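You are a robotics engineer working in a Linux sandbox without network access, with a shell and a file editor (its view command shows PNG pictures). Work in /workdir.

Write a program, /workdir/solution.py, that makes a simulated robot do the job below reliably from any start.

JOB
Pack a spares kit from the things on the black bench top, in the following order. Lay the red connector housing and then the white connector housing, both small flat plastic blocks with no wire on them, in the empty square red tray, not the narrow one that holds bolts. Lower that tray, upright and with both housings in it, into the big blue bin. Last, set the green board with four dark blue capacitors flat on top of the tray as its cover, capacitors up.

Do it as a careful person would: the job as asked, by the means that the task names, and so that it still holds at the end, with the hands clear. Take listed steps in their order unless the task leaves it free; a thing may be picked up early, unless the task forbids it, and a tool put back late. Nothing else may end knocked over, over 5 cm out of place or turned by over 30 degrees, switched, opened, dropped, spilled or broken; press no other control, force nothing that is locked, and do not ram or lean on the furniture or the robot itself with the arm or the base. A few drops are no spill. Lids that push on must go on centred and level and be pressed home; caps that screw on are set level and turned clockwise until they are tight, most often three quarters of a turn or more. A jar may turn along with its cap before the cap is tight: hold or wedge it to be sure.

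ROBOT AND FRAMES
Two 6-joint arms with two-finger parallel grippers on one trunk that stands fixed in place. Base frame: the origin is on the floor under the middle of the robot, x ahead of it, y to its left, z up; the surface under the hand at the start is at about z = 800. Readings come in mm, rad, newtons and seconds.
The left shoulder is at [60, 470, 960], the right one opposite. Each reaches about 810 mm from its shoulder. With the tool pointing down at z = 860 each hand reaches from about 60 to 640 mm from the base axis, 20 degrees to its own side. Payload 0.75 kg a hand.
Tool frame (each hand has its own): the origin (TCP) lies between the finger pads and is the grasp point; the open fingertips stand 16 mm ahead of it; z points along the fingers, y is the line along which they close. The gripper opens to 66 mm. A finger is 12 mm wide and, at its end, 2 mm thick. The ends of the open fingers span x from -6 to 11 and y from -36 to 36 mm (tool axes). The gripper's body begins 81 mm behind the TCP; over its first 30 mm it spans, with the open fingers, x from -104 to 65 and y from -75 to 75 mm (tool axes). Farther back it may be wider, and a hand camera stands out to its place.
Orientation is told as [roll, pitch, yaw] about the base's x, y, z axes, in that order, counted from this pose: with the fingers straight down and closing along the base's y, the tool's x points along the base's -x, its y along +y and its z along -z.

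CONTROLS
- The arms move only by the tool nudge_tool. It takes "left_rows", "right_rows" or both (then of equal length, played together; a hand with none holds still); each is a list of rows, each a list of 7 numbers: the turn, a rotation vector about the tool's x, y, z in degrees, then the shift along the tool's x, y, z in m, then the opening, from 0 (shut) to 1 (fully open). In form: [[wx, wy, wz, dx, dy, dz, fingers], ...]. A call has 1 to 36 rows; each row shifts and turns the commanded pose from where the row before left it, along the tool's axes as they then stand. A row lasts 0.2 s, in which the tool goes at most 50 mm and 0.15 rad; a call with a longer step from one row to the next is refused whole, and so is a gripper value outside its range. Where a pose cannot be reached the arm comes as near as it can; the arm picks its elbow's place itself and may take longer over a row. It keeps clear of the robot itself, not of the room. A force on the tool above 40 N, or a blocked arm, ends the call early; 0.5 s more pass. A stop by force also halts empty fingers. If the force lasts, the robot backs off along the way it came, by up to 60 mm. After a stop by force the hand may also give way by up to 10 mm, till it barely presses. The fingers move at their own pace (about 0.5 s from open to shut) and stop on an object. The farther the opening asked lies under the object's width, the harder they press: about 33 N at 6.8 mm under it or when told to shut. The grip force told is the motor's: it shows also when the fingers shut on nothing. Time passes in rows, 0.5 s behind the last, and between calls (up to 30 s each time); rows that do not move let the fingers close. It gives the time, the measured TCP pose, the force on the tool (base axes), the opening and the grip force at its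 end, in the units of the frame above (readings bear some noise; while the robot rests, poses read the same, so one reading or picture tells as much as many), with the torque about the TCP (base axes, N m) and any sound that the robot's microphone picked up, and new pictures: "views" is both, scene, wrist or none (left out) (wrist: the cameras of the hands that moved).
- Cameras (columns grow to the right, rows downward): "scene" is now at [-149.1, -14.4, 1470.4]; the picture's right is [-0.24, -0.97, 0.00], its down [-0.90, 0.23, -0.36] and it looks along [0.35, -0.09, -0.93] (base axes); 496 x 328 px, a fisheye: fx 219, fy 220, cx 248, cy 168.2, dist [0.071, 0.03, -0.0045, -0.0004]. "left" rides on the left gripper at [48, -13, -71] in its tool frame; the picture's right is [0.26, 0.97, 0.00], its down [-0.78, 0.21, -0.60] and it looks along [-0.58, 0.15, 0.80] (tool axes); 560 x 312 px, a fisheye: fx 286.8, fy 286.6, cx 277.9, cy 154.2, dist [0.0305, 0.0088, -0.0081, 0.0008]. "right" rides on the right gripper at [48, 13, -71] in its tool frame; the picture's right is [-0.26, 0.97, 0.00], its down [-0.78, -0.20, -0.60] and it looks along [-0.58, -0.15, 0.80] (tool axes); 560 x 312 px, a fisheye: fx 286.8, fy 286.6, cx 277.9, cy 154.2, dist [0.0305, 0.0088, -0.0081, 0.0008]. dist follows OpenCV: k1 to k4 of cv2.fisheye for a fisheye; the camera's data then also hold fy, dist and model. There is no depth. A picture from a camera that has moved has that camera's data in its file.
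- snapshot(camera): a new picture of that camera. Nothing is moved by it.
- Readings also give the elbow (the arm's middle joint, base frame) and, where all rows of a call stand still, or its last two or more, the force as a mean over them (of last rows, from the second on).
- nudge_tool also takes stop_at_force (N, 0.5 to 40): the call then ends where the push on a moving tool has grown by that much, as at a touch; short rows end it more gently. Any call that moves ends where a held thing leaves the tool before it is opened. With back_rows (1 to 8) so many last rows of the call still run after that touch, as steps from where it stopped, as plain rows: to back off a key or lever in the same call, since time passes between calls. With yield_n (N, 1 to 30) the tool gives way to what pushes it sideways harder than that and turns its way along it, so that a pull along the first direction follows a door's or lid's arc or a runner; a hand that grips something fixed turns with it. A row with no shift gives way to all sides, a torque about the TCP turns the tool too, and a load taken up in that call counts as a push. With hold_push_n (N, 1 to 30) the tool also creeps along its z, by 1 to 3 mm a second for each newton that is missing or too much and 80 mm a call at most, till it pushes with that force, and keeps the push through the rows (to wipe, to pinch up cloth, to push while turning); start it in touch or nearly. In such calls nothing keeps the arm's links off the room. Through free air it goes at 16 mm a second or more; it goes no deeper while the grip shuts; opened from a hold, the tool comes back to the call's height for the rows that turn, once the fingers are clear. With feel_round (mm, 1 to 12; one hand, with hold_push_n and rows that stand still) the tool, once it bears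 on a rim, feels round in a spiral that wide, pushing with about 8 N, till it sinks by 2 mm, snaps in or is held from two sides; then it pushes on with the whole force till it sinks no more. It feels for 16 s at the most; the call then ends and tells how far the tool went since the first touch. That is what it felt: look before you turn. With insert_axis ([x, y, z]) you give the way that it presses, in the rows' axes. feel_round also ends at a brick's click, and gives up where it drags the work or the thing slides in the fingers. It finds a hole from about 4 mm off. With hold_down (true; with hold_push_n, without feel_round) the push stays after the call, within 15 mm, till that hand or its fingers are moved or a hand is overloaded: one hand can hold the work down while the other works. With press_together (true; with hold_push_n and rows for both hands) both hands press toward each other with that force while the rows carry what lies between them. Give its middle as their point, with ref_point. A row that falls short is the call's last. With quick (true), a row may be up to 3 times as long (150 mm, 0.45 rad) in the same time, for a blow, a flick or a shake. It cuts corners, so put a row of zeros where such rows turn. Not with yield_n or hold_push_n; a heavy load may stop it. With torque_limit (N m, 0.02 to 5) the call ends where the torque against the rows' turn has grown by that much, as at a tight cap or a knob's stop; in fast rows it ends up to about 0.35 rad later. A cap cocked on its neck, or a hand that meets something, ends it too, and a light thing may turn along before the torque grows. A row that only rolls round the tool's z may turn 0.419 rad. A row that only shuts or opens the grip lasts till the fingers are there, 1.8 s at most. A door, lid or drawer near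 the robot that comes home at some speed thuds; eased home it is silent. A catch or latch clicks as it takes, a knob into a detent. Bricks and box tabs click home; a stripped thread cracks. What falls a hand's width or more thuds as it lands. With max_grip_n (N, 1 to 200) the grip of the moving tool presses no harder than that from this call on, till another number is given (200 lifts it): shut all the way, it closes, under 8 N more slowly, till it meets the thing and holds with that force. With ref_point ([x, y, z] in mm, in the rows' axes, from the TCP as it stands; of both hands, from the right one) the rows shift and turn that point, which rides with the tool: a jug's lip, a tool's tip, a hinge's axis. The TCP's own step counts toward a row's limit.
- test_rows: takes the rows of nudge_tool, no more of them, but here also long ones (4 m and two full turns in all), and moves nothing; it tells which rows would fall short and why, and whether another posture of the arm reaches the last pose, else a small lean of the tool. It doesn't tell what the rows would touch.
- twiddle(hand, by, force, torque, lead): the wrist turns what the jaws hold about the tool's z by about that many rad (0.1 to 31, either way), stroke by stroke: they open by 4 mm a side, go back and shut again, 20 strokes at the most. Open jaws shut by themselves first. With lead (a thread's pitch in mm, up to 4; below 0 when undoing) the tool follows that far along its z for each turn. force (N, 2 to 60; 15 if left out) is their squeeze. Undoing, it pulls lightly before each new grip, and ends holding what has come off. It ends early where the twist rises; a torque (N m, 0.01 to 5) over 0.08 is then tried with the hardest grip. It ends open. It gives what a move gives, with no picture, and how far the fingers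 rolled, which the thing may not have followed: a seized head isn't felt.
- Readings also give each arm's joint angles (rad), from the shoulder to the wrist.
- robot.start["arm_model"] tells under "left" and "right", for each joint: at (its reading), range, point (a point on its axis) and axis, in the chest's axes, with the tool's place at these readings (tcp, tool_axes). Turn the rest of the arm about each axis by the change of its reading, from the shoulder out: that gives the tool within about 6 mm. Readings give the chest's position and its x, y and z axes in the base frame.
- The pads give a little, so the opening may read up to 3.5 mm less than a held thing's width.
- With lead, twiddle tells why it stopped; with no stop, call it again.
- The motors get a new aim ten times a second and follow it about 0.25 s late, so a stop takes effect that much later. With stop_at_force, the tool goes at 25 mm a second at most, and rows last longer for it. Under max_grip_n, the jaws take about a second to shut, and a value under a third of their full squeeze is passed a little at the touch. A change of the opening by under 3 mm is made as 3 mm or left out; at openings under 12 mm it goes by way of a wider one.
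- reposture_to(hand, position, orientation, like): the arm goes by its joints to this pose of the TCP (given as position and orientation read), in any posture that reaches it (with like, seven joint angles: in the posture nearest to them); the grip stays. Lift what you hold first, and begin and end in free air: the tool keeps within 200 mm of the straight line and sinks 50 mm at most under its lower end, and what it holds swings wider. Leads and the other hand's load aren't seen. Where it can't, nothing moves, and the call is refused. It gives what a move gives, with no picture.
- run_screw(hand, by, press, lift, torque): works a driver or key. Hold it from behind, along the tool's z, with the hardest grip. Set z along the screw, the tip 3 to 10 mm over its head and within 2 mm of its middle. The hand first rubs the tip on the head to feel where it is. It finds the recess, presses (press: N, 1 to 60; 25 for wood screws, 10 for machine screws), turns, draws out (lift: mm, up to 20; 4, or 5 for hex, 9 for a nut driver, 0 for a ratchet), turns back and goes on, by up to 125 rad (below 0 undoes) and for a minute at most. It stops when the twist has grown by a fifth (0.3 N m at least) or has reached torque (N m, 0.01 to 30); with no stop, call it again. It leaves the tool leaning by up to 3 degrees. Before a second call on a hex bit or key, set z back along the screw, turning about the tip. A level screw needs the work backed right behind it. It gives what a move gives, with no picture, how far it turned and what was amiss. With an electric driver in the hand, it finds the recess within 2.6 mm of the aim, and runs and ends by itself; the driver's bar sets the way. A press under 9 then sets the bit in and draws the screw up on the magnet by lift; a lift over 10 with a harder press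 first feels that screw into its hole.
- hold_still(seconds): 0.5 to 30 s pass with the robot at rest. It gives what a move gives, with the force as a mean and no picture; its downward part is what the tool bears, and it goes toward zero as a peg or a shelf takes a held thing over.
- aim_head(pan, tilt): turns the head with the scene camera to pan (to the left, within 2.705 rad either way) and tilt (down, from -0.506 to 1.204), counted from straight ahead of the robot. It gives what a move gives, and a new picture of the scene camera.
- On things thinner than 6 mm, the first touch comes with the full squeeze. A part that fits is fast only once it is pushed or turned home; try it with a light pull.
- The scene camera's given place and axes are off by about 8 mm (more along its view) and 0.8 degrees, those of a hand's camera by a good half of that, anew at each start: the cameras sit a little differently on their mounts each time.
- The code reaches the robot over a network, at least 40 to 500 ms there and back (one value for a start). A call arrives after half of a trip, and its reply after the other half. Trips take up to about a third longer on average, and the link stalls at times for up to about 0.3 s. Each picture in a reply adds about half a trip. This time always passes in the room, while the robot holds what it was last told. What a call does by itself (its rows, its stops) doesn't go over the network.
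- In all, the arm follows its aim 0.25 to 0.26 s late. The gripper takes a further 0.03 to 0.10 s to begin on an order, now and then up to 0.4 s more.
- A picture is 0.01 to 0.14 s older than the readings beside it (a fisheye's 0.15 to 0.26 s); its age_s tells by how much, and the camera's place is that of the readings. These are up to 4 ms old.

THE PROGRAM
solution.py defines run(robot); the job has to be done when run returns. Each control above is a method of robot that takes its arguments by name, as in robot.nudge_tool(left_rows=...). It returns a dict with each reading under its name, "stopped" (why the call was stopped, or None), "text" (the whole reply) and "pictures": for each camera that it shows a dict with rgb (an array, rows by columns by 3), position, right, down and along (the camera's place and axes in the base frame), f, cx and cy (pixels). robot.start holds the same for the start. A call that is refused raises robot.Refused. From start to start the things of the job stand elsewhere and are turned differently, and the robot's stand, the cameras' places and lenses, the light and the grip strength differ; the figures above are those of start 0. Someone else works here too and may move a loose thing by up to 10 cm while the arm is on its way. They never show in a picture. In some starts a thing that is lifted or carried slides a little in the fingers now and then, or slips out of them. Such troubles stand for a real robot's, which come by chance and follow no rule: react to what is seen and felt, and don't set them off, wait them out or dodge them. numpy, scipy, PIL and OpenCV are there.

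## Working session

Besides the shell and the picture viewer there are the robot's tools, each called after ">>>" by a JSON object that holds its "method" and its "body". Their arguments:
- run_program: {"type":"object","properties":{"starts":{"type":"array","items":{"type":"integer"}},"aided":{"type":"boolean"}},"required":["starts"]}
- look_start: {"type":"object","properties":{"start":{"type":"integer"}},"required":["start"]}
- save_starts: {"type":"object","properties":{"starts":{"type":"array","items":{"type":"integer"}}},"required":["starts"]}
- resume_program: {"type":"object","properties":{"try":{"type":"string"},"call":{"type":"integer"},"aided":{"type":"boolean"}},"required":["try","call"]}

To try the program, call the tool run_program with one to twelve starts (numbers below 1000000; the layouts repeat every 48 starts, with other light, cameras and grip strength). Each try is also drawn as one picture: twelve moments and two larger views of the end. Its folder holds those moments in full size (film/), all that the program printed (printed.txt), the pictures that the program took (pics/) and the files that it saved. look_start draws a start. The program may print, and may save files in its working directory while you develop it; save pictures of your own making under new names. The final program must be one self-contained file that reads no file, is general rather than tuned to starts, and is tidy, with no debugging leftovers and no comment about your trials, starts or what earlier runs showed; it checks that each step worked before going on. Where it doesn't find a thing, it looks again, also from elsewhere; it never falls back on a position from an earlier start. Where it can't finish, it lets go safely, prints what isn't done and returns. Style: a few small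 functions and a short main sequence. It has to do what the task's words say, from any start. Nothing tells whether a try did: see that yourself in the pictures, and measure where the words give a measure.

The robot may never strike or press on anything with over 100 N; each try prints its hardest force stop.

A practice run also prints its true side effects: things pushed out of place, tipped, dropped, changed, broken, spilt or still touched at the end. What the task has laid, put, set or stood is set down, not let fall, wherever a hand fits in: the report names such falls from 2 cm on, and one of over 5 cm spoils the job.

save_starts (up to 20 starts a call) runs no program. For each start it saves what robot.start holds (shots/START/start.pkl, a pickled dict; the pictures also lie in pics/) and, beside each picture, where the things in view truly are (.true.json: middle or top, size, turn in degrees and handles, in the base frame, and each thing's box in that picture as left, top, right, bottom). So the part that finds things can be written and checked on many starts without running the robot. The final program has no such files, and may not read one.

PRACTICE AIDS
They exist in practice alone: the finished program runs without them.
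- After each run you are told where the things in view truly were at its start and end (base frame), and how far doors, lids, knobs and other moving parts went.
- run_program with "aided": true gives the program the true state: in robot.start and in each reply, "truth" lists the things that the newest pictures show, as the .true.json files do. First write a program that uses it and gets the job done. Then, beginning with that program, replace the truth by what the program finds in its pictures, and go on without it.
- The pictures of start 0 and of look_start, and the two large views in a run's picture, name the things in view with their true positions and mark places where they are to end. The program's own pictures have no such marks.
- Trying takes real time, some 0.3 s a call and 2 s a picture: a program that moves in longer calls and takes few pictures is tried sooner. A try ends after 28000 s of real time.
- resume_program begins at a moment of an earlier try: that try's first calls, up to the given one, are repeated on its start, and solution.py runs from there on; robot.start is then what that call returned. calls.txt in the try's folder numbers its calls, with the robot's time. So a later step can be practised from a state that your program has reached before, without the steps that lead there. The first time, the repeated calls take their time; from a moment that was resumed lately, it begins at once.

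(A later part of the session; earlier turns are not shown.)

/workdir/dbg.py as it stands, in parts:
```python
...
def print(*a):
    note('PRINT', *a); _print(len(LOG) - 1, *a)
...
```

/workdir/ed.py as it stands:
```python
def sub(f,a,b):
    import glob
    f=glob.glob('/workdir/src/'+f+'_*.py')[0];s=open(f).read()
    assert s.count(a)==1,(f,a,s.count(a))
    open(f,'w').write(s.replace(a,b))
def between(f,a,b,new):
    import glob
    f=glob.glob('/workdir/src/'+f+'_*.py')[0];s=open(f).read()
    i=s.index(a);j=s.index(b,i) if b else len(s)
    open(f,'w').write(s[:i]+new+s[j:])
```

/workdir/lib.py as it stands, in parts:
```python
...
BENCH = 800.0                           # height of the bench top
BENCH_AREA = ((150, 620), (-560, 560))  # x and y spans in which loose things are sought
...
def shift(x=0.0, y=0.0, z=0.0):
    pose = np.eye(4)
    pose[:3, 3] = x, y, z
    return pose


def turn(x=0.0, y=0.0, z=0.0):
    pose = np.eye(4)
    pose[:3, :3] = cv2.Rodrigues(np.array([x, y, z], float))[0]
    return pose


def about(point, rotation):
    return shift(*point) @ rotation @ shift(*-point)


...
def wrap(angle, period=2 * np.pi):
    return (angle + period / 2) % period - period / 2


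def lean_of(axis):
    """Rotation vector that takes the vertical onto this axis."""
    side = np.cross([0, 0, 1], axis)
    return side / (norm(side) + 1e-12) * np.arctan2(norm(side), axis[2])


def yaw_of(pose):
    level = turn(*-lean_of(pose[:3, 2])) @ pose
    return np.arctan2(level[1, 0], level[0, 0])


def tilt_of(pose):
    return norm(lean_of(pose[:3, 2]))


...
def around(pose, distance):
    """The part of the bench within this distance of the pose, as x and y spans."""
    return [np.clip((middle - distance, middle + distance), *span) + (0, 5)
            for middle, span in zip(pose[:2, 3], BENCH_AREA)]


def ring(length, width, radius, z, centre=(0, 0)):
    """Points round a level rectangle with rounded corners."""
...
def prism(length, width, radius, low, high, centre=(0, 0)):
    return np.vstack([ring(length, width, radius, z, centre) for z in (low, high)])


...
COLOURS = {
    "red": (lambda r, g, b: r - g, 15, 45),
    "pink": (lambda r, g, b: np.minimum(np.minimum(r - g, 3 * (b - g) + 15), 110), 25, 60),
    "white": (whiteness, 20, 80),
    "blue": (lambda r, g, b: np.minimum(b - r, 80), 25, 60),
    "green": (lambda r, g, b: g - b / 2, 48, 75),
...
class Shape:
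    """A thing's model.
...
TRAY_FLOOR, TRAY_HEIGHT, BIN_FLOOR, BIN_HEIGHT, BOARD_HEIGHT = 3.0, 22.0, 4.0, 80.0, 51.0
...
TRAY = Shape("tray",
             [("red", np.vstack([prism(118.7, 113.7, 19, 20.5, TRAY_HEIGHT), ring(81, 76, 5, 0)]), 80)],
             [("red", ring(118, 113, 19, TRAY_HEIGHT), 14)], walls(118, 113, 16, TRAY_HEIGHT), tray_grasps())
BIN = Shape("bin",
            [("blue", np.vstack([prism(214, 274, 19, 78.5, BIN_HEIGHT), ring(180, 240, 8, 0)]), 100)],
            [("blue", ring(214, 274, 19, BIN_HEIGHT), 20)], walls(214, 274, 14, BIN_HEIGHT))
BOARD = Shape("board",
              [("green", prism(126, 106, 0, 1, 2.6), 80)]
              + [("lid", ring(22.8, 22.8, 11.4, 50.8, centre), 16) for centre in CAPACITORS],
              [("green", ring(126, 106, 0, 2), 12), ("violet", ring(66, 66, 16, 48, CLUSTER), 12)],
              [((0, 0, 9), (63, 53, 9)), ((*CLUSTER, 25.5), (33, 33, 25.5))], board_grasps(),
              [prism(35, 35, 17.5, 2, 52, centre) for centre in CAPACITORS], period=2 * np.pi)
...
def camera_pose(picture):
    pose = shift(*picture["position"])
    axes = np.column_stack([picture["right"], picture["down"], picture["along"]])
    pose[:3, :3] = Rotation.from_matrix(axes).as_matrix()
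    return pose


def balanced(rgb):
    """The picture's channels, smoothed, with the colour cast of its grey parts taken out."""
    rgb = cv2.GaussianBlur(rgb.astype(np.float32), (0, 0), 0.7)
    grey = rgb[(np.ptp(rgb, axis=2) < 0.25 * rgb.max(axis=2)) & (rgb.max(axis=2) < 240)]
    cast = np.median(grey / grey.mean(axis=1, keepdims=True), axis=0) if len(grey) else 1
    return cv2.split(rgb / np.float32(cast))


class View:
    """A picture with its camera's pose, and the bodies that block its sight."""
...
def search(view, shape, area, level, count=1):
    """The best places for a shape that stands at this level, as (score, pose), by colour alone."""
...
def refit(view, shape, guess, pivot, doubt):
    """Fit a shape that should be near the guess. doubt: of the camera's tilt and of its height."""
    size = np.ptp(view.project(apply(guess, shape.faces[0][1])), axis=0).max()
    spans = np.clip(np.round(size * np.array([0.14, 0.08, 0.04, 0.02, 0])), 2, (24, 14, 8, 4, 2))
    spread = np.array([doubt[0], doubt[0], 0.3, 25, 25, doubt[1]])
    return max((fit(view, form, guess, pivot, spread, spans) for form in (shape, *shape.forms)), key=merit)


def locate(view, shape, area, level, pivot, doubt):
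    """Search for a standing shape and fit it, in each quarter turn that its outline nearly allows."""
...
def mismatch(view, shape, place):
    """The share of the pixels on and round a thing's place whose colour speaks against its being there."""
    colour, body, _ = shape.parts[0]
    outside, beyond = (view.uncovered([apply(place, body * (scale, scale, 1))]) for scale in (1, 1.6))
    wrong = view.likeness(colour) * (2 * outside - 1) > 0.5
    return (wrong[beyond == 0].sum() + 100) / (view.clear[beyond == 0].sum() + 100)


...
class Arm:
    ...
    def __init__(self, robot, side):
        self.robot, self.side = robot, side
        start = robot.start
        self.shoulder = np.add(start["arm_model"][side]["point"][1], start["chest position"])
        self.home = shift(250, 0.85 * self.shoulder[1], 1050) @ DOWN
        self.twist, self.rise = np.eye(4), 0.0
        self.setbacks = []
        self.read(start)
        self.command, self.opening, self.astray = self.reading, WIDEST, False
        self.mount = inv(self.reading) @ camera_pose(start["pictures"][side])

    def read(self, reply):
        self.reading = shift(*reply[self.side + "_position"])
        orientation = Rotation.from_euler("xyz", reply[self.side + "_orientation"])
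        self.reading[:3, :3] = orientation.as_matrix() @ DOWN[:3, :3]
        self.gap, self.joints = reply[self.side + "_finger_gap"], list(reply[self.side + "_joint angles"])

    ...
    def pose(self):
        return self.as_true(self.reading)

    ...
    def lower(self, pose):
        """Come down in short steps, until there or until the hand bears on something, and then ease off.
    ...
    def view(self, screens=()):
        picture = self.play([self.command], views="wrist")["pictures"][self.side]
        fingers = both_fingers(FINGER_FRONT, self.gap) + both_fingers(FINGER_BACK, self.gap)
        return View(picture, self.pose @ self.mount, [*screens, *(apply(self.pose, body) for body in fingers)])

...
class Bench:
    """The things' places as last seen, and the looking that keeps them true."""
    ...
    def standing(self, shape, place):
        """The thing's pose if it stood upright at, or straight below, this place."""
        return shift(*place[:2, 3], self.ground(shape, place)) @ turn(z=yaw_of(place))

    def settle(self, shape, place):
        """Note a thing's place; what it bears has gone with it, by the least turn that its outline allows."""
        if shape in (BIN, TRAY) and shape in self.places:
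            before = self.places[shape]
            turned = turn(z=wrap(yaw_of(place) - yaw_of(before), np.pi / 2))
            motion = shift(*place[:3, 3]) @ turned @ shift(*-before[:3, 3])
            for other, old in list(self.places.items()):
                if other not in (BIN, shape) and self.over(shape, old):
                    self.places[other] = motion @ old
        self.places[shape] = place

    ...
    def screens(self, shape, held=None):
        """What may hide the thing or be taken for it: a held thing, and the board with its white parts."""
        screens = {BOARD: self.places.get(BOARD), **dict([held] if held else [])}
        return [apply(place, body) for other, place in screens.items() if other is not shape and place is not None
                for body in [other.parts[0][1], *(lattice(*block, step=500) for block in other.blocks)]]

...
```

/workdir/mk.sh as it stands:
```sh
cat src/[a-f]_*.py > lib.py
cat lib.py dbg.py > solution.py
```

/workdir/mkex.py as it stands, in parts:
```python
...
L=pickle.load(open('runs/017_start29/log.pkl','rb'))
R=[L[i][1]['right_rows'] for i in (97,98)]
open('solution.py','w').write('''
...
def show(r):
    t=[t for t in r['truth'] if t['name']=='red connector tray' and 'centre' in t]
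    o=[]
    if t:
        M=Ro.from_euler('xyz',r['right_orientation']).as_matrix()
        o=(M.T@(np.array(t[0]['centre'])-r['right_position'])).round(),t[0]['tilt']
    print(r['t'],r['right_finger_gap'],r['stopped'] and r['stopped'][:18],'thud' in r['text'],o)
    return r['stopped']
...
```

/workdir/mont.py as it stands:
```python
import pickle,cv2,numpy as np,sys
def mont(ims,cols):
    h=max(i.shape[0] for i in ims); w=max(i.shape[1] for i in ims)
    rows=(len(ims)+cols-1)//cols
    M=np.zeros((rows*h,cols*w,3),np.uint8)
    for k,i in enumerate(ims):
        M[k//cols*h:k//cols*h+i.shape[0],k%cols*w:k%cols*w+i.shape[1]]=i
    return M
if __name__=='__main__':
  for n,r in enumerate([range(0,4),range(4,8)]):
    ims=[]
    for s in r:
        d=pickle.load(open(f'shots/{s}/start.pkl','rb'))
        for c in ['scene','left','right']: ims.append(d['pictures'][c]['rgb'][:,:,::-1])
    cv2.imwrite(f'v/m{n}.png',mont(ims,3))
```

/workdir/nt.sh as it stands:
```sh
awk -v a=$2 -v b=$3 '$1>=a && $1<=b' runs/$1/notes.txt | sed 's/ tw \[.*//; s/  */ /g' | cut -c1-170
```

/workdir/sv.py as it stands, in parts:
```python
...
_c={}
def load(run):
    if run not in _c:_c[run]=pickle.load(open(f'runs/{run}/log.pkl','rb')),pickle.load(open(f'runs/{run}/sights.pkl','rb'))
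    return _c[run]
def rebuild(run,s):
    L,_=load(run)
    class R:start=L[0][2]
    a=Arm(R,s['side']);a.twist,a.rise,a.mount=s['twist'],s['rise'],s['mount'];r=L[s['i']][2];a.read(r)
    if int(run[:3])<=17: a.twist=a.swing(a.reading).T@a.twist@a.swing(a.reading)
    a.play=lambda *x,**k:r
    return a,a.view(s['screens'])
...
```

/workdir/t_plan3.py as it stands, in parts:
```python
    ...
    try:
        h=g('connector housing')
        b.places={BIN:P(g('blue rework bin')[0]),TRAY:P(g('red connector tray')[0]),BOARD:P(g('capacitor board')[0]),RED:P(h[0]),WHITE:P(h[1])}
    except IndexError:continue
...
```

```bash
cd /workdir && grep -E "sight . (bin|tray) r130|PICK|PRINT" runs/033_start33/notes.txt | sed 's/  */ /g; s/first.*best//' | cut -c1-170 | head -90
```

```text
 17 sight l tray r130  1.00/0.80 at [430.6 28.3 800. ] yaw 115.6 tilt 0.0 moved 23.6 err [ 0.6 -0.7] 1.6 tw [0.2 0.6 5.4] -1.0
 20 sight r bin r130  0.91/0.55 at [ 333.4 -403.4 790.4] yaw 11.2 tilt 5.6 moved 18.6 err [ 6.4 -28.4] -2.8 tw [0. 0. 0.] 0.0
 22 sight r bin r130  0.93/0.58 at [ 339.8 -377.9 800. ] yaw 10.8 tilt 0.0 moved 1.5 err [12.8 -2.9] -3.2 tw [ 5.3 -2.3 -0. ] 4.5
 24 sight r bin r130  0.90/0.61 at [ 339.3 -375. 800. ] yaw 13.0 tilt 0.0 moved 3.0 err [12.3 -0. ] -1.0 tw [ 5.5 -2.2 2.4] 4.6
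 26 sight r tray r130  1.00/0.91 at [432.5 27.3 800. ] yaw 114.3 tilt 0.0 moved 2.1 err [ 2.5 -1.7] 0.3 tw [ 4.4 -1.2 2.4] 1.7
 35 PICK left red housing grasp [15] lean 13 open 34 t 69.4
 59 sight l tray r130  1.00/1.00 at [430.9 28. 800. ] yaw 115.6 tilt 0.0 moved 1.8 err [ 0.9 -1. ] 1.6 tw [0.8 0.4 5.4] -1.0
 63 PICK left white housing grasp [24] lean 24 open 48 t 108.2
 88 sight l tray r130  1.00/1.00 at [430.9 28.5 800. ] yaw 115.6 tilt 0.0 moved 2.5 err [ 0.9 -0.5] 1.6 tw [0.3 0.6 5.4] -1.4
 92 sight l tray r130  1.00/1.00 at [430.8 28. 800. ] yaw 115.6 tilt 0.0 moved 0.6 err [ 0.8 -1. ] 1.6 tw [0.5 0.3 5.4] -1.3
 92 PICK right tray grasp [27] lean 24 open 26 t 151.7
119 sight r bin r130  0.90/0.62 at [ 339.7 -373.7 800. ] yaw 13.2 tilt 0.0 moved 1.4 err [12.7 1.3] -0.8 tw [ 5.7 -2.4 2.4] 5.0
121 sight r tray r130  1.00/1.00 at [ 336.2 -422.1 804. ] yaw 11.1 tilt 0.0 moved 16.7 err [ -92.8 -455.1] -13.9 tw [ 5.1 -1.8 2.4] -1.1
136 PICK right tray grasp [25] lean 21 open 26 t 225.2
161 sight r bin r130  0.72/0.61 at [ 336. -377.1 792. ] yaw 13.0 tilt 3.9 moved 5.0 err [ 9. -2.1] -1.0 tw [ 5.1 -1.8 2.4] -1.1
163 sight r tray r130  1.00/1.00 at [366.7 -44. 800. ] yaw 178.3 tilt 0.0 moved 19.2 err [-62.3 -77. ] -26.7 tw [ 4.5 -2.1 2.4] -1.4
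168 PICK left red housing grasp [17] lean 24 open 34 t 290.0
194 sight r tray r130  1.00/0.91 at [366.7 -44. 800. ] yaw 178.2 tilt 0.0 moved 4.8 err [ 7.7 -2. ] 0.2 tw [ 4.4 -2.1 2.4] -1.3
198 PICK left white housing grasp [24] lean 24 open 48 t 335.4
219 sight r tray r130  1.00/0.93 at [365.8 -43.7 800. ] yaw 178.1 tilt 0.0 moved 9.4 err [ 6.8 -1.7] 0.1 tw [ 4.7 -1.9 2.4] -0.8
223 sight r tray r130  1.00/0.91 at [365.5 -44.4 800. ] yaw 178.2 tilt 0.0 moved 0.8 err [ 6.5 -2.4] 0.2 tw [ 4.6 -1.8 2.4] -1.1
223 PICK right tray grasp [20] lean 21 open 26 t 374.2
250 sight r bin r130  0.81/0.63 at [ 337.2 -378.4 800. ] yaw 14.2 tilt 0.0 moved 1.8 err [10.2 -3.4] 0.2 tw [ 4.6 -1.7 2.4] 5.1
252 sight r tray r130  1.00/1.00 at [ 341.8 -344.9 804. ] yaw -170.6 tilt 0.0 moved 14.4 err [ 4.8 -5.9] 0.4 tw [ 4.8 -1.4 2.4] 0.4
256 PICK left board grasp [3] lean 0 open 66.0 t 423.3
276 sight r bin r130  0.86/0.64 at [ 340.5 -372.7 800. ] yaw 12.7 tilt 0.0 moved 6.6 err [13.5 2.3] -1.3 tw [ 5.9 -2.6 2.4] 4.8
281 sight r tray r130  1.00/1.00 at [ 340.7 -343.6 804. ] yaw -170.5 tilt 0.0 moved 6.8 err [ 3.7 -4.6] 0.5 tw [ 5.3 -1.1 2.4] -0.0
290 PICK right board grasp [3] lean 0 open 66.0 t 492.2
295 PRINT Trying again: the board is not where it was.
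298 sight r bin r130  0.76/0.58 at [ 333. -377.7 792.2] yaw 13.0 tilt 4.4 moved 10.8 err [ 6. -2.7] -1.0 tw [ 5.3 -1.1 2.4] -0.0
305 sight r tray r130  1.00/0.96 at [ 341.1 -343.8 804. ] yaw -170.3 tilt 0.0 moved 9.3 err [ 4.1 -4.8] 0.7 tw [ 5.2 -1.6 2.4] -0.8
312 PICK right board grasp [0] lean 0 open 66.0 t 540.3
335 sight r bin r130  0.84/0.64 at [ 338.2 -376.5 800. ] yaw 13.8 tilt 0.0 moved 3.1 err [11.2 -1.5] -0.2 tw [ 5.1 -1.8 2.4] 5.1
338 PICK right board grasp [9] lean 0 open 66.0 t 580.0
357 sight r bin r130  0.88/0.59 at [ 340.6 -378.7 800. ] yaw 13.3 tilt 0.0 moved 3.3 err [13.6 -3.7] -0.7 tw [ 4.4 -2.2 2.4] 5.4
361 sight r tray r130  1.00/0.96 at [ 341.1 -344.8 804. ] yaw -170.8 tilt 0.0 moved 8.4 err [ 5.1 -5.8] 1.2 tw [ 4.9 -1.6 2.4] -0.7
365 sight r tray r130  1.00/1.00 at [ 339.6 -345.2 804. ] yaw -170.7 tilt 0.0 moved 1.5 err [ 3.6 -6.2] 1.3 tw [ 5. -1. 2.3] 0.1
365 PICK right tray grasp [21] lean 24 open 26 t 628.1
393 sight r bin r130  0.90/0.60 at [ 339.3 -372.6 800. ] yaw 13.0 tilt 0.0 moved 6.2 err [12.3 2.4] -1.0 tw [ 6. -2.5 2.4] 4.5
395 sight r tray r130  1.00/1.00 at [ 347.7 -350.6 804. ] yaw -170.3 tilt 0.0 moved 22.7 err [ 4.7 -4.6] 0.7 tw [ 5.5 -1.1 2.3] 0.6
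404 PICK right board grasp [0] lean 0 open 66.0 t 686.3
427 sight r bin r130  0.90/0.60 at [ 340.2 -373.9 800. ] yaw 13.1 tilt 0.0 moved 3.8 err [13.2 1.1] -0.9 tw [ 5.6 -2.4 2.4] 5.0
```

```bash
cd /workdir && sh nt.sh 033_start33 117 136 | cut -c1-150; echo; sh nt.sh 033_start33 161 168 | cut -c1-150; echo; sh nt.sh 033_start33 325 365 | grep -v "carry\|lower" | cut -c1-150; cat sv.py; python3 sv.py 033_start33:119 033_start33:161 033_start33:22 033_start33:298
```

```text
119 sight r bin r130 first 0.90/0.62 best 0.90/0.62 at [ 339.7 -373.7 800. ] yaw 13.2 tilt 0.0 moved 1.4 err [12.7 1.3] -0.8
121 sight r tray r130 first 1.00/1.00 best 1.00/1.00 at [ 336.2 -422.1 804. ] yaw 11.1 tilt 0.0 moved 16.7 err [ -92.8 -455.1] -13.9
122 sight r red h r130 first 0.00/1.00 best 0.00/1.00 NONE
124 sight r red h r130 first 0.00/1.00 best 0.33/1.00 NONE
128 sight l red h r130 first 0.00/1.00 best 1.00/1.00 at [489.1 180.7 800.3] yaw 138.1 tilt 0.1 moved 25.4 err [-6.9 88.7] 3.1
129 sight l white r130 first 0.00/0.00 best 0.00/0.00 NONE
132 sight r white r130 first 0.00/1.00 best 0.55/1.00 NONE
136 sight l white r130 first 0.10/1.00 best 1.00/1.00 at [515.5 73.5 799.6] yaw 19.5 tilt 0.0 moved 32.2 err [2.5 7.5] -33.5
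136 PICK right tray grasp [25] lean 21 open 26 t 225.2

161 sight r bin r130 first 0.72/0.60 best 0.72/0.61 at [ 336. -377.1 792. ] yaw 13.0 tilt 3.9 moved 5.0 err [ 9. -2.1] -1.0
163 sight r tray r130 first 1.00/1.00 best 1.00/1.00 at [366.7 -44. 800. ] yaw 178.3 tilt 0.0 moved 19.2 err [-62.3 -77. ] -26.7
164 sight r red h r130 first 1.00/1.00 best 1.00/1.00 at [490.9 178.8 799.8] yaw 133.1 tilt 0.0 moved 2.6 err [-5.1 86.8] -1.9
165 sight r white r130 first 1.00/1.00 best 1.00/1.00 at [519.5 72.6 799.2] yaw 19.8 tilt 0.1 moved 4.1 err [6.5 6.6] -33.2
168 sight l red h r130 first 1.00/1.00 best 1.00/1.00 at [488.5 181.4 801. ] yaw 137.3 tilt 0.1 moved 3.5 err [-7.5 89.4] 2.3
168 PICK left red housing grasp [17] lean 24 open 34 t 290.0

325 mismatch 0.04
332 grip 66.0 gap 65.9 force 0.0
335 sight r bin r130 first 0.83/0.66 best 0.84/0.64 at [ 338.2 -376.5 800. ] yaw 13.8 tilt 0.0 moved 3.1 err [11.2 -1.5] -0.2
337 sight r board r130 first 0.79/0.91 best 0.79/0.91 at [ 344. -348.6 826. ] yaw 10.2 tilt 0.0 moved 6.4 err [ 7. -10.6] 0.2
338 overhang [ 0. -0.1]
338 PICK right board grasp [9] lean 0 open 66.0 t 580.0
341 sight r board r0 first 0.90/0.56 best 0.90/0.56 at [ 341.5 -345.1 824.9] yaw 12.1 tilt 0.0 moved 4.4 err [ 4.5 -7.1] 2.1
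347 grip 0 gap 59.0 force 32.6
354 grip 66.0 gap 65.9 force 0.0
357 sight r bin r130 first 0.88/0.59 best 0.88/0.59 at [ 340.6 -378.7 800. ] yaw 13.3 tilt 0.0 moved 3.3 err [13.6 -3.7] -0.7
359 sight r board r130 first 0.93/0.94 best 0.93/0.94 at [326.6 3. 800. ] yaw 88.2 tilt 0.0 moved 3.3 err [6.6 0. ] 0.2
361 sight r tray r130 first 1.00/0.96 best 1.00/0.96 at [ 341.1 -344.8 804. ] yaw -170.8 tilt 0.0 moved 8.4 err [ 5.1 -5.8] 1.2
362 sight r red h r130 first 1.00/1.00 best 1.00/1.00 at [ 361.8 -353.7 807.6] yaw 144.5 tilt 0.0 moved 1.2 err [ 5.8 -5.7] 1.5
363 sight r white r130 first 1.00/1.00 best 1.00/1.00 at [ 327.1 -344.9 807.4] yaw 100.0 tilt 0.0 moved 0.5 err [ 5.1 -5.9] 2.0
365 sight r tray r130 first 1.00/1.00 best 1.00/1.00 at [ 339.6 -345.2 804. ] yaw -170.7 tilt 0.0 moved 1.5 err [ 3.6 -6.2] 1.3
365 PICK right tray grasp [21] lean 24 open 26 t 628.1
"""sv.py RUN:idx[,idx] ... [z=zoom] [c=cols]: draw the best fit of these sights"""
from lib import *
import pickle,sys
from mont import mont
SH={s.name:s for s in (RED,WHITE,TRAY,BIN,BOARD)}
_c={}
def load(run):
    if run not in _c:_c[run]=pickle.load(open(f'runs/{run}/log.pkl','rb')),pickle.load(open(f'runs/{run}/sights.pkl','rb'))
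    return _c[run]
def rebuild(run,s):
    L,_=load(run)
    class R:start=L[0][2]
    a=Arm(R,s['side']);a.twist,a.rise,a.mount=s['twist'],s['rise'],s['mount'];r=L[s['i']][2];a.read(r)
    if int(run[:3])<=17: a.twist=a.swing(a.reading).T@a.twist@a.swing(a.reading)
    a.play=lambda *x,**k:r
    return a,a.view(s['screens'])
def draw(v,shape,pose,zoom=1,crop=None,tag=''):
    im=v.picture['rgb'][:,:,::-1].copy();im[v.clear<.5]=im[v.clear<.5]*.6+(50,50,0)
    im=cv2.resize(im,None,fx=zoom,fy=zoom,interpolation=cv2.INTER_CUBIC)
    if pose is not None:
        pts,edges,normals,st=match_edges(v,shape,pose,2)
        if len(pts):
            u=v.project(apply(pose,pts));ok=(st>10)&(np.abs(((u-edges)*normals).sum(1))<1.2)
            for p,o in zip(u,ok):cv2.circle(im,tuple(((p+.5)*zoom-.5).round().astype(int)),1 if zoom<3 else 1,(0,255,0) if o else (0,255,255),-1)
        if crop:
            c=((v.project(pose[:3,3])+.5)*zoom).astype(int);im=cv2.getRectSubPix(im,(crop,crop),tuple(map(float,c)))
    cv2.putText(im,tag,(4,14),0,.5,(0,255,255),1);return im
if __name__=='__main__':
    o=dict(a.split('=') for a in sys.argv[1:] if '=' in a);z=float(o.get('z',1));ims=[]
    for a in sys.argv[1:]:
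        if '=' in a:continue
        run,idx=a.split(':')
        for i in map(int,idx.split(',')):
            s=[s for s in load(run)[1] if s['i']==i][0];arm,v=rebuild(run,s);b=max(s['fits'],key=lambda f:f[1]*(f[2]>s['least']))
            ims.append(draw(v,SH[s['shape']],b[0],z,int(o.get('crop',0)),f'{run[-6:]} {i} {s["shape"]} {b[1]:.2f}'))
    cv2.imwrite('v/a.png',mont(ims,int(o.get('c',3))))
```

View /workdir/v/a.png

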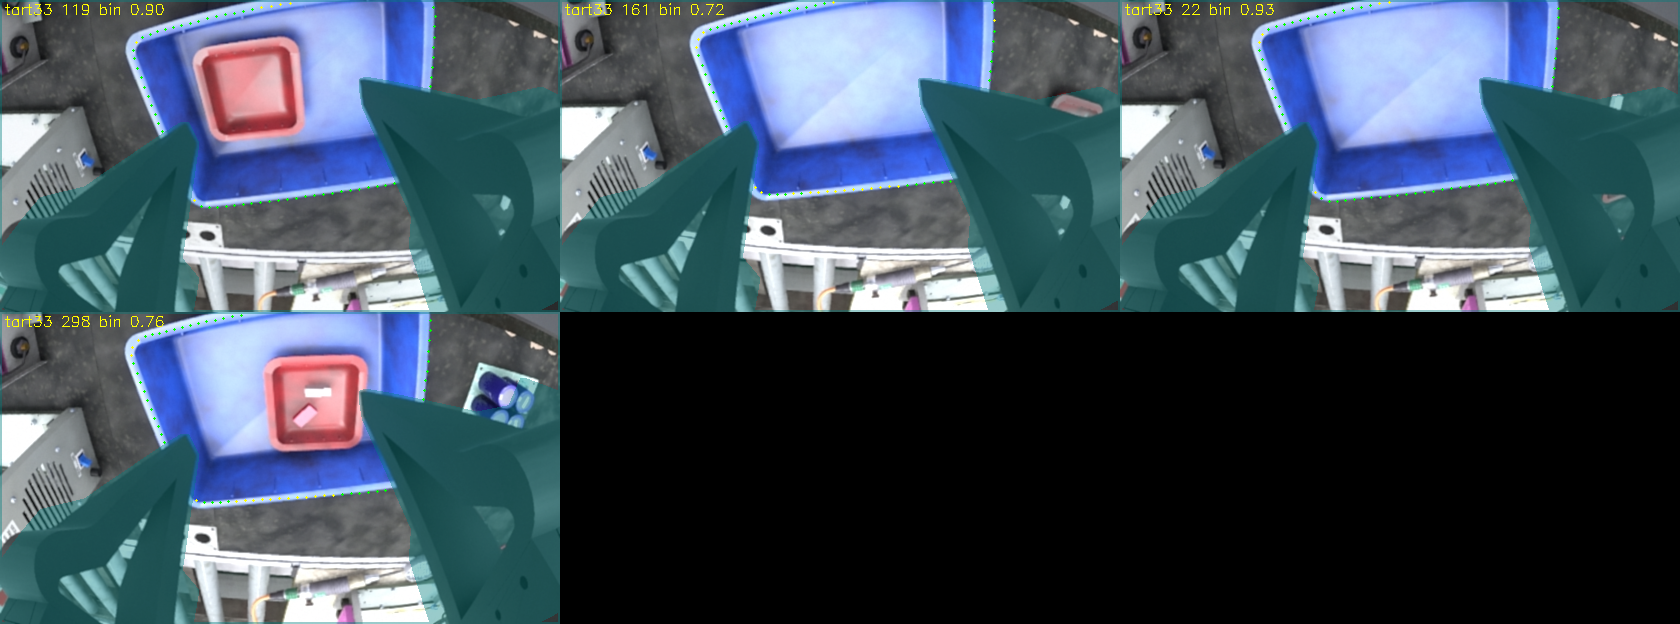

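```bash
cd /workdir && sh nt.sh 033_start33 88 118 | cut -c1-150; python3 - <<'EOF'
import pickle,numpy as np
L=pickle.load(open('runs/033_start33/log.pkl','rb'))
for i in range(92,113):
    n,k,r=L[i]
    tr=r.get('truth',[])
    H=[(t['centre'],t['tilt']) for t in tr if t['name']=='connector housing' and 'centre' in t]
    T=[(t['centre'],t['tilt'],t['yaw']) for t in tr if t['name']=='red connector tray' and 'centre' in t]
    print(i,round(r['t'],1),len(k.get('right_rows',[])),np.round(r['right_position']),r['right_finger_gap'],r['right_gripper_force'],T,H, r['text'][-60:].replace('\n',' ') if 'sound' in r['text'].lower() else '')
from lib import *
r,g,b=balanced(L[119][2]['pictures']['right']['rgb'])
for y in (60,90): print([(int(r[y,x]),int(g[y,x]),int(b[y,x])) for x in range(124+(y-60)//3,150+(y-60)//3,2)])
print([(int(r[y,200]),int(g[y,200]),int(b[y,200])) for y in range(4,26,2)])
EOF
```

```text
 88 sight l tray r130 first 1.00/1.00 best 1.00/1.00 at [430.9 28.5 800. ] yaw 115.6 tilt 0.0 moved 2.5 err [ 0.9 -0.5] 1.6
 89 sight l red h r130 first 0.97/1.00 best 0.97/1.00 at [428.3 40.6 801.5] yaw 114.8 tilt 0.1 moved 0.5 err [ 2.3 -1.4] 1.8
 90 sight l white r130 first 1.00/1.00 best 1.00/1.00 at [441.6 14.4 801.9] yaw 25.1 tilt 0.1 moved 3.6 err [ 1.6 -0.6] 2.1
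 92 sight l tray r130 first 1.00/1.00 best 1.00/1.00 at [430.8 28. 800. ] yaw 115.6 tilt 0.0 moved 0.6 err [ 0.8 -1. ] 1.6
 92 PICK right tray grasp [27] lean 24 open 26 t 151.7
 96 sight r tray r0 first 1.00/0.46 best 1.00/0.46 at [426.8 33.8 798.1] yaw 115.1 tilt 0.9 moved 7.1 err [-3.2 4.8] 1.1
100 sight r tray r0 first 1.00/0.44 best 1.00/0.44 at [427. 34.2 797.8] yaw 114.9 tilt 0.8 moved 0.4 err [-3. 5.2] 0.9
104 lower r from [ 1.5 -0.7 34.3] to [-0.1 0.6 -0.2] lead [0.5 1.6 3.4] calls 4 stretch 504
105 grip 13.0 gap 13.0 force 0.1
106 lower r from [-2.3 -1.2 1.8] to [-1.8 -1.4 0.7] lead [3.4 3.2 5.2] calls 1 stretch 506
107 grip 0 gap 2.5 force 6.6
109 carry underside [91, 121] lead [ 0.2 -2.5 2.5] gap 2.5
110 mismatch 0.11
111 carry underside [121] lead [5.1 2.3 3.4] gap 2.5
115 lower r from [-0.6 0.7 30.5] to [-0.4 -1.1 12.4] lead [1.2 0.1 4.6] calls 3 stretch 283
116 grip 24 gap 23.8 force 0.0
92 151.7 0 [ 251. -400. 1045.] 65.9 0.0 [([430.0, 29.0, 811.0], 0, -66.0)] [([426.0, 42.0, 808.0], 0), ([440.0, 15.0, 808.0], 0)] 
93 155.2 0 [ 251. -400. 1045.] 65.9 0.0 [([430.0, 29.0, 811.0], 0, -66.0)] [([426.0, 42.0, 808.0], 0), ([440.0, 15.0, 808.0], 0)] 
94 160.5 23 [388.  -0. 940.] 25.9 0.0 [([430.0, 29.0, 811.0], 0, -66.0)] [([426.0, 42.0, 808.0], 0), ([440.0, 15.0, 808.0], 0)] 
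95 162.2 5 [388.   2. 857.] 25.9 0.1 [([430.0, 29.0, 811.0], 0, -66.0)] [([426.0, 42.0, 808.0], 0), ([440.0, 15.0, 808.0], 0)] 
96 163.1 1 [388.   2. 857.] 25.9 0.1 [([430.0, 29.0, 811.0], 0, -66.0)] [([426.0, 42.0, 808.0], 0), ([440.0, 15.0, 808.0], 0)] 
97 165.0 5 [390.   4. 916.] 25.9 0.1 [([430.0, 29.0, 811.0], 0, -66.0)] [([426.0, 42.0, 808.0], 0), ([440.0, 15.0, 808.0], 0)] 
98 165.9 1 [385.   6. 918.] 25.9 0.0 [([430.0, 29.0, 811.0], 0, -66.0)] [([426.0, 42.0, 808.0], 0), ([440.0, 15.0, 808.0], 0)] 
99 167.6 5 [385.   9. 856.] 25.9 0.0 [([430.0, 29.0, 811.0], 0, -66.0)] [([426.0, 42.0, 808.0], 0), ([440.0, 15.0, 808.0], 0)] 
100 168.5 1 [385.   9. 855.] 25.9 0.0 [([430.0, 29.0, 811.0], 0, -66.0)] [([426.0, 42.0, 808.0], 0), ([440.0, 15.0, 808.0], 0)] 
101 169.8 2 [384.   9. 845.] 25.9 0.1 [([430.0, 29.0, 811.0], 0, -66.0)] [([426.0, 42.0, 808.0], 0), ([440.0, 15.0, 808.0], 0)] 
102 170.9 2 [383.   9. 835.] 25.9 0.1 [([430.0, 29.0, 811.0], 0, -66.0)] [([426.0, 42.0, 808.0], 0), ([440.0, 15.0, 808.0], 0)] 
103 172.1 2 [383.  10. 826.] 25.9 0.0 [([430.0, 29.0, 811.0], 0, -66.0)] [([426.0, 42.0, 808.0], 0), ([440.0, 15.0, 808.0], 0)] 
104 173.0 1 [384.  10. 820.] 25.9 0.0 [([430.0, 29.0, 811.0], 0, -66.0)] [([426.0, 42.0, 808.0], 0), ([440.0, 15.0, 808.0], 0)] 
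105 174.4 2 [382.  10. 818.] 13.0 0.1 [([430.0, 29.0, 811.0], 0, -66.0)] [([426.0, 42.0, 808.0], 0), ([440.0, 15.0, 808.0], 0)] 
106 175.3 1 [383.  10. 817.] 13.0 0.1 [([430.0, 29.0, 811.0], 0, -66.0)] [([426.0, 42.0, 808.0], 0), ([440.0, 15.0, 808.0], 0)] 
107 176.8 2 [385.   9. 817.] 2.5 6.6 [([428.0, 28.0, 811.0], 0, -66.0)] [([425.0, 41.0, 808.0], 0), ([438.0, 14.0, 808.0], 0)] 
108 179.4 7 [387.  12. 908.] 2.5 6.4 [([429.0, 33.0, 897.0], 2, -65.0)] [([496.0, 92.0, 867.0], 151), ([513.0, 66.0, 872.0], 104)] 
109 183.9 19 [ 242. -392.  939.] 2.5 7.4 [] [] 
110 184.8 1 [ 241. -392.  939.] 2.5 6.2 [] [] 
111 186.6 4 [ 329. -368.  938.] 2.5 6.9 [] [] 
112 188.5 6 [ 333. -365.  851.] 2.5 6.4 [] [] 
[(77, 77, 82), (82, 86, 97), (157, 167, 185), (211, 225, 243), (203, 220, 245), (178, 201, 243), (151, 177, 242), (98, 125, 215), (61, 88, 191), (58, 85, 188), (56, 81, 179), (54, 76, 169), (52, 72, 161)]
[(86, 85, 87), (86, 86, 89), (94, 97, 103), (174, 183, 190), (220, 231, 243), (208, 224, 247), (180, 201, 246), (143, 169, 239), (83, 109, 201), (62, 83, 180), (61, 82, 178), (61, 83, 178), (61, 83, 180)]
[(39, 40, 45), (38, 38, 45), (38, 37, 47), (33, 35, 51), (71, 80, 107), (180, 194, 222), (208, 223, 246), (198, 215, 243), (180, 201, 242), (164, 189, 243), (137, 166, 237)]
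```

```bash
cd /workdir && cat > t_bin.py <<'EOF'
import lib,glob,sys,pickle,numpy as np
from lib import *
from sv import rebuild,load,_c
from multiprocessing import Pool
F={'A':lambda r,g,b:np.minimum(b-r,80),
   'B':lambda r,g,b:np.minimum(2*(b-r),80),
   'D':lambda r,g,b:np.minimum((b-r)*(1+np.maximum(b-150,0)/50),80),
   'E':lambda r,g,b:np.minimum((b-r)*np.maximum(1,(b/120)**2),80),
   'G':lambda r,g,b:np.minimum((b-r)*np.maximum(1,(b/140)**2),70)}
def one(d):
    run=d[5:];L,S=load(run);out=[]
    for s in [s for s in S if s['shape']=='bin' and s['reach'] and s['place'] is not None][1:5]:
        T=[t for n,k,r in L[:s['i']+1] for t in r.get('truth',[]) if t['name']=='blue rework bin' and 'centre' in t]
        if not T: continue
        arm,v=rebuild(run,s);row=[]
        for k,f in F.items():
            lib.COLOURS['blue']=(f,25,60)
            p=refit(v,BIN,shift(*s['guess'][:2,3],800)@turn(z=yaw_of(s['place'])),arm.pose[:3,3],(0.04,4))
            lev=about(arm.pose[:3,3],turn(*-lean_of(p.pose[:3,2])))@p.pose
            row.append([p.fitting,np.degrees(tilt_of(p.pose)),arm.rise+800-lev[2,3],*(lev[:2,3]-T[-1]['centre'][:2])])
        tr=[x for x in S if x['shape']=='tray' and x['reach'] and x['side']==s['side'] and x['place'] is not None]
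        nxt=[x for x in S if tr and x['i']>tr[0]['i'] and x['side']==s['side']]
        out.append((run,s['i'],row,nxt[0]['rise'] if nxt else np.nan))
    _c.clear();return out
if __name__=='__main__':
    ds=[d for d in sorted(glob.glob('runs/0*')) if int(d[5:8])>=22 and glob.glob(d+'/sights.pkl')]
    R=sum(Pool(2).map(one,ds),[]);pickle.dump(R,open('tb.pkl','wb'))
    A=np.array([r[2] for r in R]);rise=np.array([r[3] for r in R]);print(len(ds),A.shape)
    np.set_printoptions(precision=2,suppress=True,linewidth=160)
    for j,k in enumerate(F):
        a=A[:,j];dz=a[:,2]-rise
        print(k,'fit',np.percentile(a[:,0],[0,2,10,50]),'tilt',np.percentile(a[:,1],[50,90,98,100]),'dz',np.nanpercentile(dz,[0,5,50,95,100]),'err',np.percentile(norm(a[:,3:],axis=1),[50,90,100]))
    for r in R:
        if r[2][0][0]<0.88 or r[0].startswith('033'): print(r[0],r[1],np.array(r[2])[:,0],np.array(r[2])[:,2]-r[3])
EOF
timeout 550 python3 t_bin.py 2>&1 | tail -40
```

```text
57 (225, 5, 5)
A fit [0.4  0.92 0.99 1.  ] tilt [0.27 0.76 1.27 3.94] dz [-4.08 -2.84  0.01  2.32  4.41] err [ 3.57  8.03 74.49]
B fit [0.43 0.97 1.   1.  ] tilt [0.37 0.82 1.33 2.54] dz [-5.49 -4.49 -1.9   0.23  2.45] err [ 3.61  8.2  59.23]
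D fit [0.4  0.9  0.98 1.  ] tilt [0.31 0.89 1.26 4.91] dz [-8.43 -3.12 -0.14  2.28  4.38] err [ 3.84  8.07 70.3 ]
E fit [0.4  0.69 0.96 1.  ] tilt [0.35 1.03 3.15 4.62] dz [-8.91 -3.31 -0.66  2.25  4.03] err [ 3.69  9.23 73.74]
G fit [0.4  0.74 0.98 1.  ] tilt [0.32 0.93 3.1  4.81] dz [-8.6  -3.35 -0.6   2.11  3.95] err [ 3.7   8.94 71.93]
030_start115 125 [0.4  0.43 0.4  0.4  0.4 ] [-0.08 -0.36  0.99  0.72  0.82]
033_start33 22 [0.92 1.   1.   1.   1.  ] [ 2.89 -3.87 -2.04 -2.93 -2.32]
033_start33 24 [0.9  0.98 1.   1.   1.  ] [ 2.79 -4.01 -2.11 -2.64 -2.42]
033_start33 119 [0.85 0.98 1.   1.   1.  ] [ 3.61 -3.58 -1.71 -2.31 -2.14]
033_start33 161 [0.72 0.9  1.   1.   1.  ] [ 1.6   0.63 -2.59 -3.02 -2.71]
```

```bash
cd /workdir && python3 - <<'EOF'
import pickle,numpy as np
np.set_printoptions(precision=2,suppress=True,linewidth=160)
R=pickle.load(open('tb.pkl','rb'))
for r in R:
    a=np.array(r[2])
    if a[1:3,0].min()<0.95 or a[1:3,1].max()>1.6: print(r[0],r[1],a[:3,0],a[:3,1],a[:3,2]-r[3])
EOF
python3 - <<'EOF'
import re
s=open('/workdir/t_bin.py').read()
a=s.index("F={"); b=s.index("def one")
s=s[:a]+'''F={'B':lambda r,g,b:np.minimum(2*(b-r),80),
   'H':lambda r,g,b:np.minimum((b-r-10)*(1+np.maximum(b-120,0)/40),70),
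   'I':lambda r,g,b:np.minimum((b-r-12)*b/70,70),
   'J':lambda r,g,b:np.clip((b-r-10)*2.5,0,80),
   'K':lambda r,g,b:np.clip((b-r-10)*3,0,75)}
'''+s[b:]
s=s.replace("if r[2][0][0]<0.88 or","if")
open('/workdir/t_bin.py','w').write(s)
EOF
cd /workdir && timeout 550 python3 t_bin.py 2>&1 | tail -12
```

```text
022_start27 22 [1.   0.98 0.91] [0.64 0.62 0.37] [-1.55 -4.29 -2.17]
022_start27 24 [1.   1.   0.95] [0.28 0.33 0.92] [-1.18 -4.14 -1.83]
022_start27 123 [1.   1.   0.93] [0.23 0.27 0.73] [-1.52 -3.76 -1.91]
022_start27 149 [1.   0.98 0.89] [0.92 0.76 0.41] [-1.98 -4.37 -2.18]
022_start78 22 [0.95 1.   0.81] [0.26 0.66 4.83] [-0.   -0.98 -8.1 ]
022_start78 24 [0.98 1.   0.94] [0.12 0.31 0.88] [-0.33 -1.55  0.74]
022_start78 105 [1.   1.   0.88] [1.09 0.72 4.91] [ 0.21 -1.1  -6.58]
026_start2 144 [1.   0.98 0.77] [0.35 0.11 4.38] [-0.12 -1.99 -8.43]
028_start12 148 [1. 1. 1.] [2.42 2.54 2.43] [-2.96 -4.55 -2.94]
029_start106 22 [1.   1.   0.92] [0.29 0.54 0.29] [1.53 0.18 1.35]
029_start106 24 [1.   1.   0.92] [0.09 0.53 0.7 ] [1.18 0.06 1.46]
029_start106 120 [1.   1.   0.95] [0.74 0.39 0.98] [ 1.03 -0.39  1.25]
029_start106 147 [1.   1.   0.93] [0.57 0.76 0.54] [1.05 0.15 1.37]
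030_start115 125 [0.4  0.43 0.4 ] [0.16 0.36 0.4 ] [-0.08 -0.36  0.99]
033_start33 161 [0.72 0.9  1.  ] [3.94 1.56 0.41] [ 1.6   0.63 -2.59]
57 (225, 5, 5)
B fit [0.43 0.97 1.   1.  ] tilt [0.37 0.82 1.33 2.54] dz [-5.49 -4.49 -1.9   0.23  2.45] err [ 3.61  8.2  59.23]
H fit [0.4  0.69 0.97 1.  ] tilt [0.34 0.91 2.75 4.6 ] dz [-8.02 -3.25 -0.71  2.1   4.  ] err [ 3.64  9.22 73.42]
I fit [0.4  0.72 0.98 1.  ] tilt [0.36 0.92 2.74 4.72] dz [-8.32 -3.76 -1.1   1.41  3.6 ] err [ 3.6   9.26 71.35]
J fit [0.44 0.96 1.   1.  ] tilt [0.37 0.83 1.3  2.43] dz [-5.18 -4.16 -1.58  0.49  3.01] err [ 3.41  7.96 54.67]
K fit [0.44 0.95 1.   1.  ] tilt [0.4  0.84 1.32 2.47] dz [-5.27 -4.47 -1.9   0.25  2.66] err [ 3.74  7.99 56.29]
033_start33 22 [1.   1.   0.98 1.   1.  ] [-3.87 -2.61 -2.87 -3.23 -3.5 ]
033_start33 24 [0.98 1.   0.96 0.96 0.98] [-4.01 -2.44 -2.69 -3.33 -3.82]
033_start33 119 [0.98 0.98 0.96 0.98 0.98] [-3.58 -2.16 -2.31 -2.97 -3.1 ]
033_start33 161 [0.9  1.   0.81 0.92 0.88] [ 0.63 -3.13 -0.35  1.29  0.06]
```

```bash
cd /workdir && python3 - <<'EOF'
s=open('/workdir/t_bin.py').read()
a=s.index("F={"); b=s.index("def one")
s=s[:a]+'''F={'B':lambda r,g,b:np.minimum(2*(b-r),80),
   'L':lambda r,g,b:np.minimum(2.5*(b-r),80),
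   'M':lambda r,g,b:np.minimum((b-r)*np.maximum(2,b/70),80),
   'N':lambda r,g,b:np.minimum((b-r-5)*3,80),
   'O':lambda r,g,b:np.minimum((b-r-5)*np.maximum(2,b/60),80)}
BIN=Shape("bin",[("blue", np.vstack([prism(216, 276, 20, 78.5, BIN_HEIGHT), ring(180, 240, 8, 0)]), 100)],BIN.faces)
'''+s[b:]
open('/workdir/t_bin.py','w').write(s)
EOF
timeout 550 python3 t_bin.py 2>&1 | tail -12
```

```text
57 (225, 5, 5)
B fit [0.4  0.97 1.   1.  ] tilt [0.32 0.77 1.15 2.29] dz [-3.73 -2.67 -0.05  1.97  3.97] err [ 3.43  7.64 72.  ]
L fit [0.4  0.95 1.   1.  ] tilt [0.34 0.78 1.24 6.27] dz [-4.06 -3.14 -0.73  1.5   3.67] err [ 3.33  7.67 72.95]
M fit [0.41 0.73 0.98 1.  ] tilt [0.36 0.94 3.09 6.25] dz [-8.14 -3.01 -0.16  2.25  3.97] err [ 3.54  9.26 66.76]
N fit [0.44 0.95 1.   1.  ] tilt [0.35 0.78 1.24 6.23] dz [-4.18 -3.24 -0.67  1.5   3.68] err [ 3.42  7.7  56.99]
O fit [0.4  0.72 0.98 1.  ] tilt [0.34 0.92 2.84 6.07] dz [-7.94 -2.71  0.01  2.5   4.32] err [ 3.51  9.26 71.18]
033_start33 22 [1. 1. 1. 1. 1.] [-2.18 -2.66 -1.92 -2.65 -1.48]
033_start33 24 [0.98 1.   0.98 1.   0.98] [-2.48 -2.67 -2.13 -2.68 -1.82]
033_start33 119 [1.   1.   0.98 1.   0.96] [-1.93 -2.4  -1.33 -2.35 -1.4 ]
033_start33 161 [0.96 1.   1.   1.   1.  ] [-2.51 -3.1  -2.01 -3.12 -1.94]
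```

```bash
cd /workdir && cat > e1.py <<'EOF'
from ed import *
sub('b', '''"blue": (lambda r, g, b: np.minimum(b - r, 80), 25, 60),''', '''"blue": (lambda r, g, b: np.minimum(2 * (b - r), 80), 50, 80),''')
sub('b', '''prism(214, 274, 19, 78.5, BIN_HEIGHT)''', '''prism(216, 276, 20, 78.5, BIN_HEIGHT)''')
sub('e', '''        if shape in (BIN, TRAY) and shape in self.places:
            before''', '''        if shape is BIN:
            place = self.standing(BIN, place)
        if shape in (BIN, TRAY) and shape in self.places:
            before''')
EOF
PYTHONPATH=. python3 e1.py && sh mk.sh && cat > t_bin2.py <<'EOF'
import lib,glob,pickle,numpy as np
from lib import *
from sv import rebuild,load,_c
from multiprocessing import Pool
C={'old':(lambda r,g,b:np.minimum(b-r,80),25,60),'new':lib.COLOURS['blue']}
def one(d):
    run=d[5:];L,S=load(run);head=[];mm=[]
    for n,k,r in [x for x in L if x[0]=='aim_head'][:1]:
        T=[t for t in r.get('truth',[]) if t['name']=='blue rework bin' and 'centre' in t]
        if T:
            pic=r['pictures']['scene'];v=View(pic,camera_pose(pic));row=[]
            for c in C.values():
                lib.COLOURS['blue']=c
                f=search(v,BIN,BENCH_AREA,BENCH,1)[0];t=locate(v,BIN,around(f[1],40),BENCH,v.camera[:3,3],(0.01,8))
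                row.append([f[0],norm(f[1][:2,3]-T[0]['centre'][:2]),t.fitting,np.degrees(wrap(yaw_of(t.pose)-np.radians(T[0]['yaw']),np.pi/2))])
            head.append(row)
    N=open(d+'/notes.txt').read().split('\n');held=None
    for l in N:
        if ' PICK ' in l: side,held=l.split()[2],l.split()[3]
        if 'mismatch' in l and held in('tray','board'):
            i=int(l.split()[0]);prev=[s for s in S if s['i']<i and s['side']==side]
            b=[s for s in S if s['i']<i and s['shape']=='bin' and s['place'] is not None][-1]['place']
            pk=[x for x in N if ' PICK ' in x and int(x.split()[0])<=i][-1];sh=TRAY if held=='tray' else BOARD
            g=sh.grasps[int(pk.split('[')[1].split(']')[0])]
            arm,_=rebuild(run,dict(prev[-1],i=i));bn=Bench(None,[]);v=arm.view(bn.screens(BIN,(sh,arm.pose@inv(g.pose))));row=[]
            for c in C.values():
                lib.COLOURS['blue']=c;row.append([mismatch(v,BIN,b),min(mismatch(v,BIN,shift(*o)@b) for o in((50,0),(-50,0),(0,50),(0,-50)))])
            mm.append(row)
    _c.clear();return head,mm
if __name__=='__main__':
    ds=[d for d in sorted(glob.glob('runs/0*')) if int(d[5:8])>=26 and glob.glob(d+'/sights.pkl')]
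    R=Pool(2).map(one,ds);H=np.array(sum([r[0] for r in R],[]));M=np.array(sum([r[1] for r in R],[]))
    np.set_printoptions(precision=2,suppress=True,linewidth=160);print(H.shape,M.shape)
    for j,k in enumerate(C):
        print(k,'score',np.percentile(H[:,j,0],[0,50]),'dist',np.percentile(H[:,j,1],[50,100]),'fit',np.percentile(H[:,j,2],[0,10,50]),'yaw',np.percentile(H[:,j,3],[0,10,50,90,100]))
        print('   mismatch in place',np.percentile(M[:,j,0],[50,90,97,100]),'50 off',np.percentile(M[:,j,1],[0,10,50,90]))
EOF
timeout 500 python3 t_bin2.py 2>&1 | tail; cat > solution.py <<'EOF'
def run(robot):
    s = robot.start
    print(s["text"][:900])
    for t in s.get("truth", []):
        if t["name"] in ("red connector tray", "blue rework bin") and "centre" in t:
            print(t["name"], t["centre"], t["tilt"], t["yaw"])
EOF
```

```text
(41, 2, 4) (95, 2, 2)
old score [0.59 0.68] dist [19.24 40.26] fit [0.9  0.93 1.  ] yaw [-1.05 -0.73  0.38  0.96  1.83]
   mismatch in place [0.04 0.1  0.27 0.69] 50 off [0.02 0.05 0.14 0.26]
new score [0.6  0.66] dist [26.17 45.22] fit [0.92 0.95 1.  ] yaw [-1.28 -0.76  0.49  1.11  1.75]
   mismatch in place [0.04 0.09 0.27 0.69] 50 off [0.02 0.04 0.14 0.27]
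```

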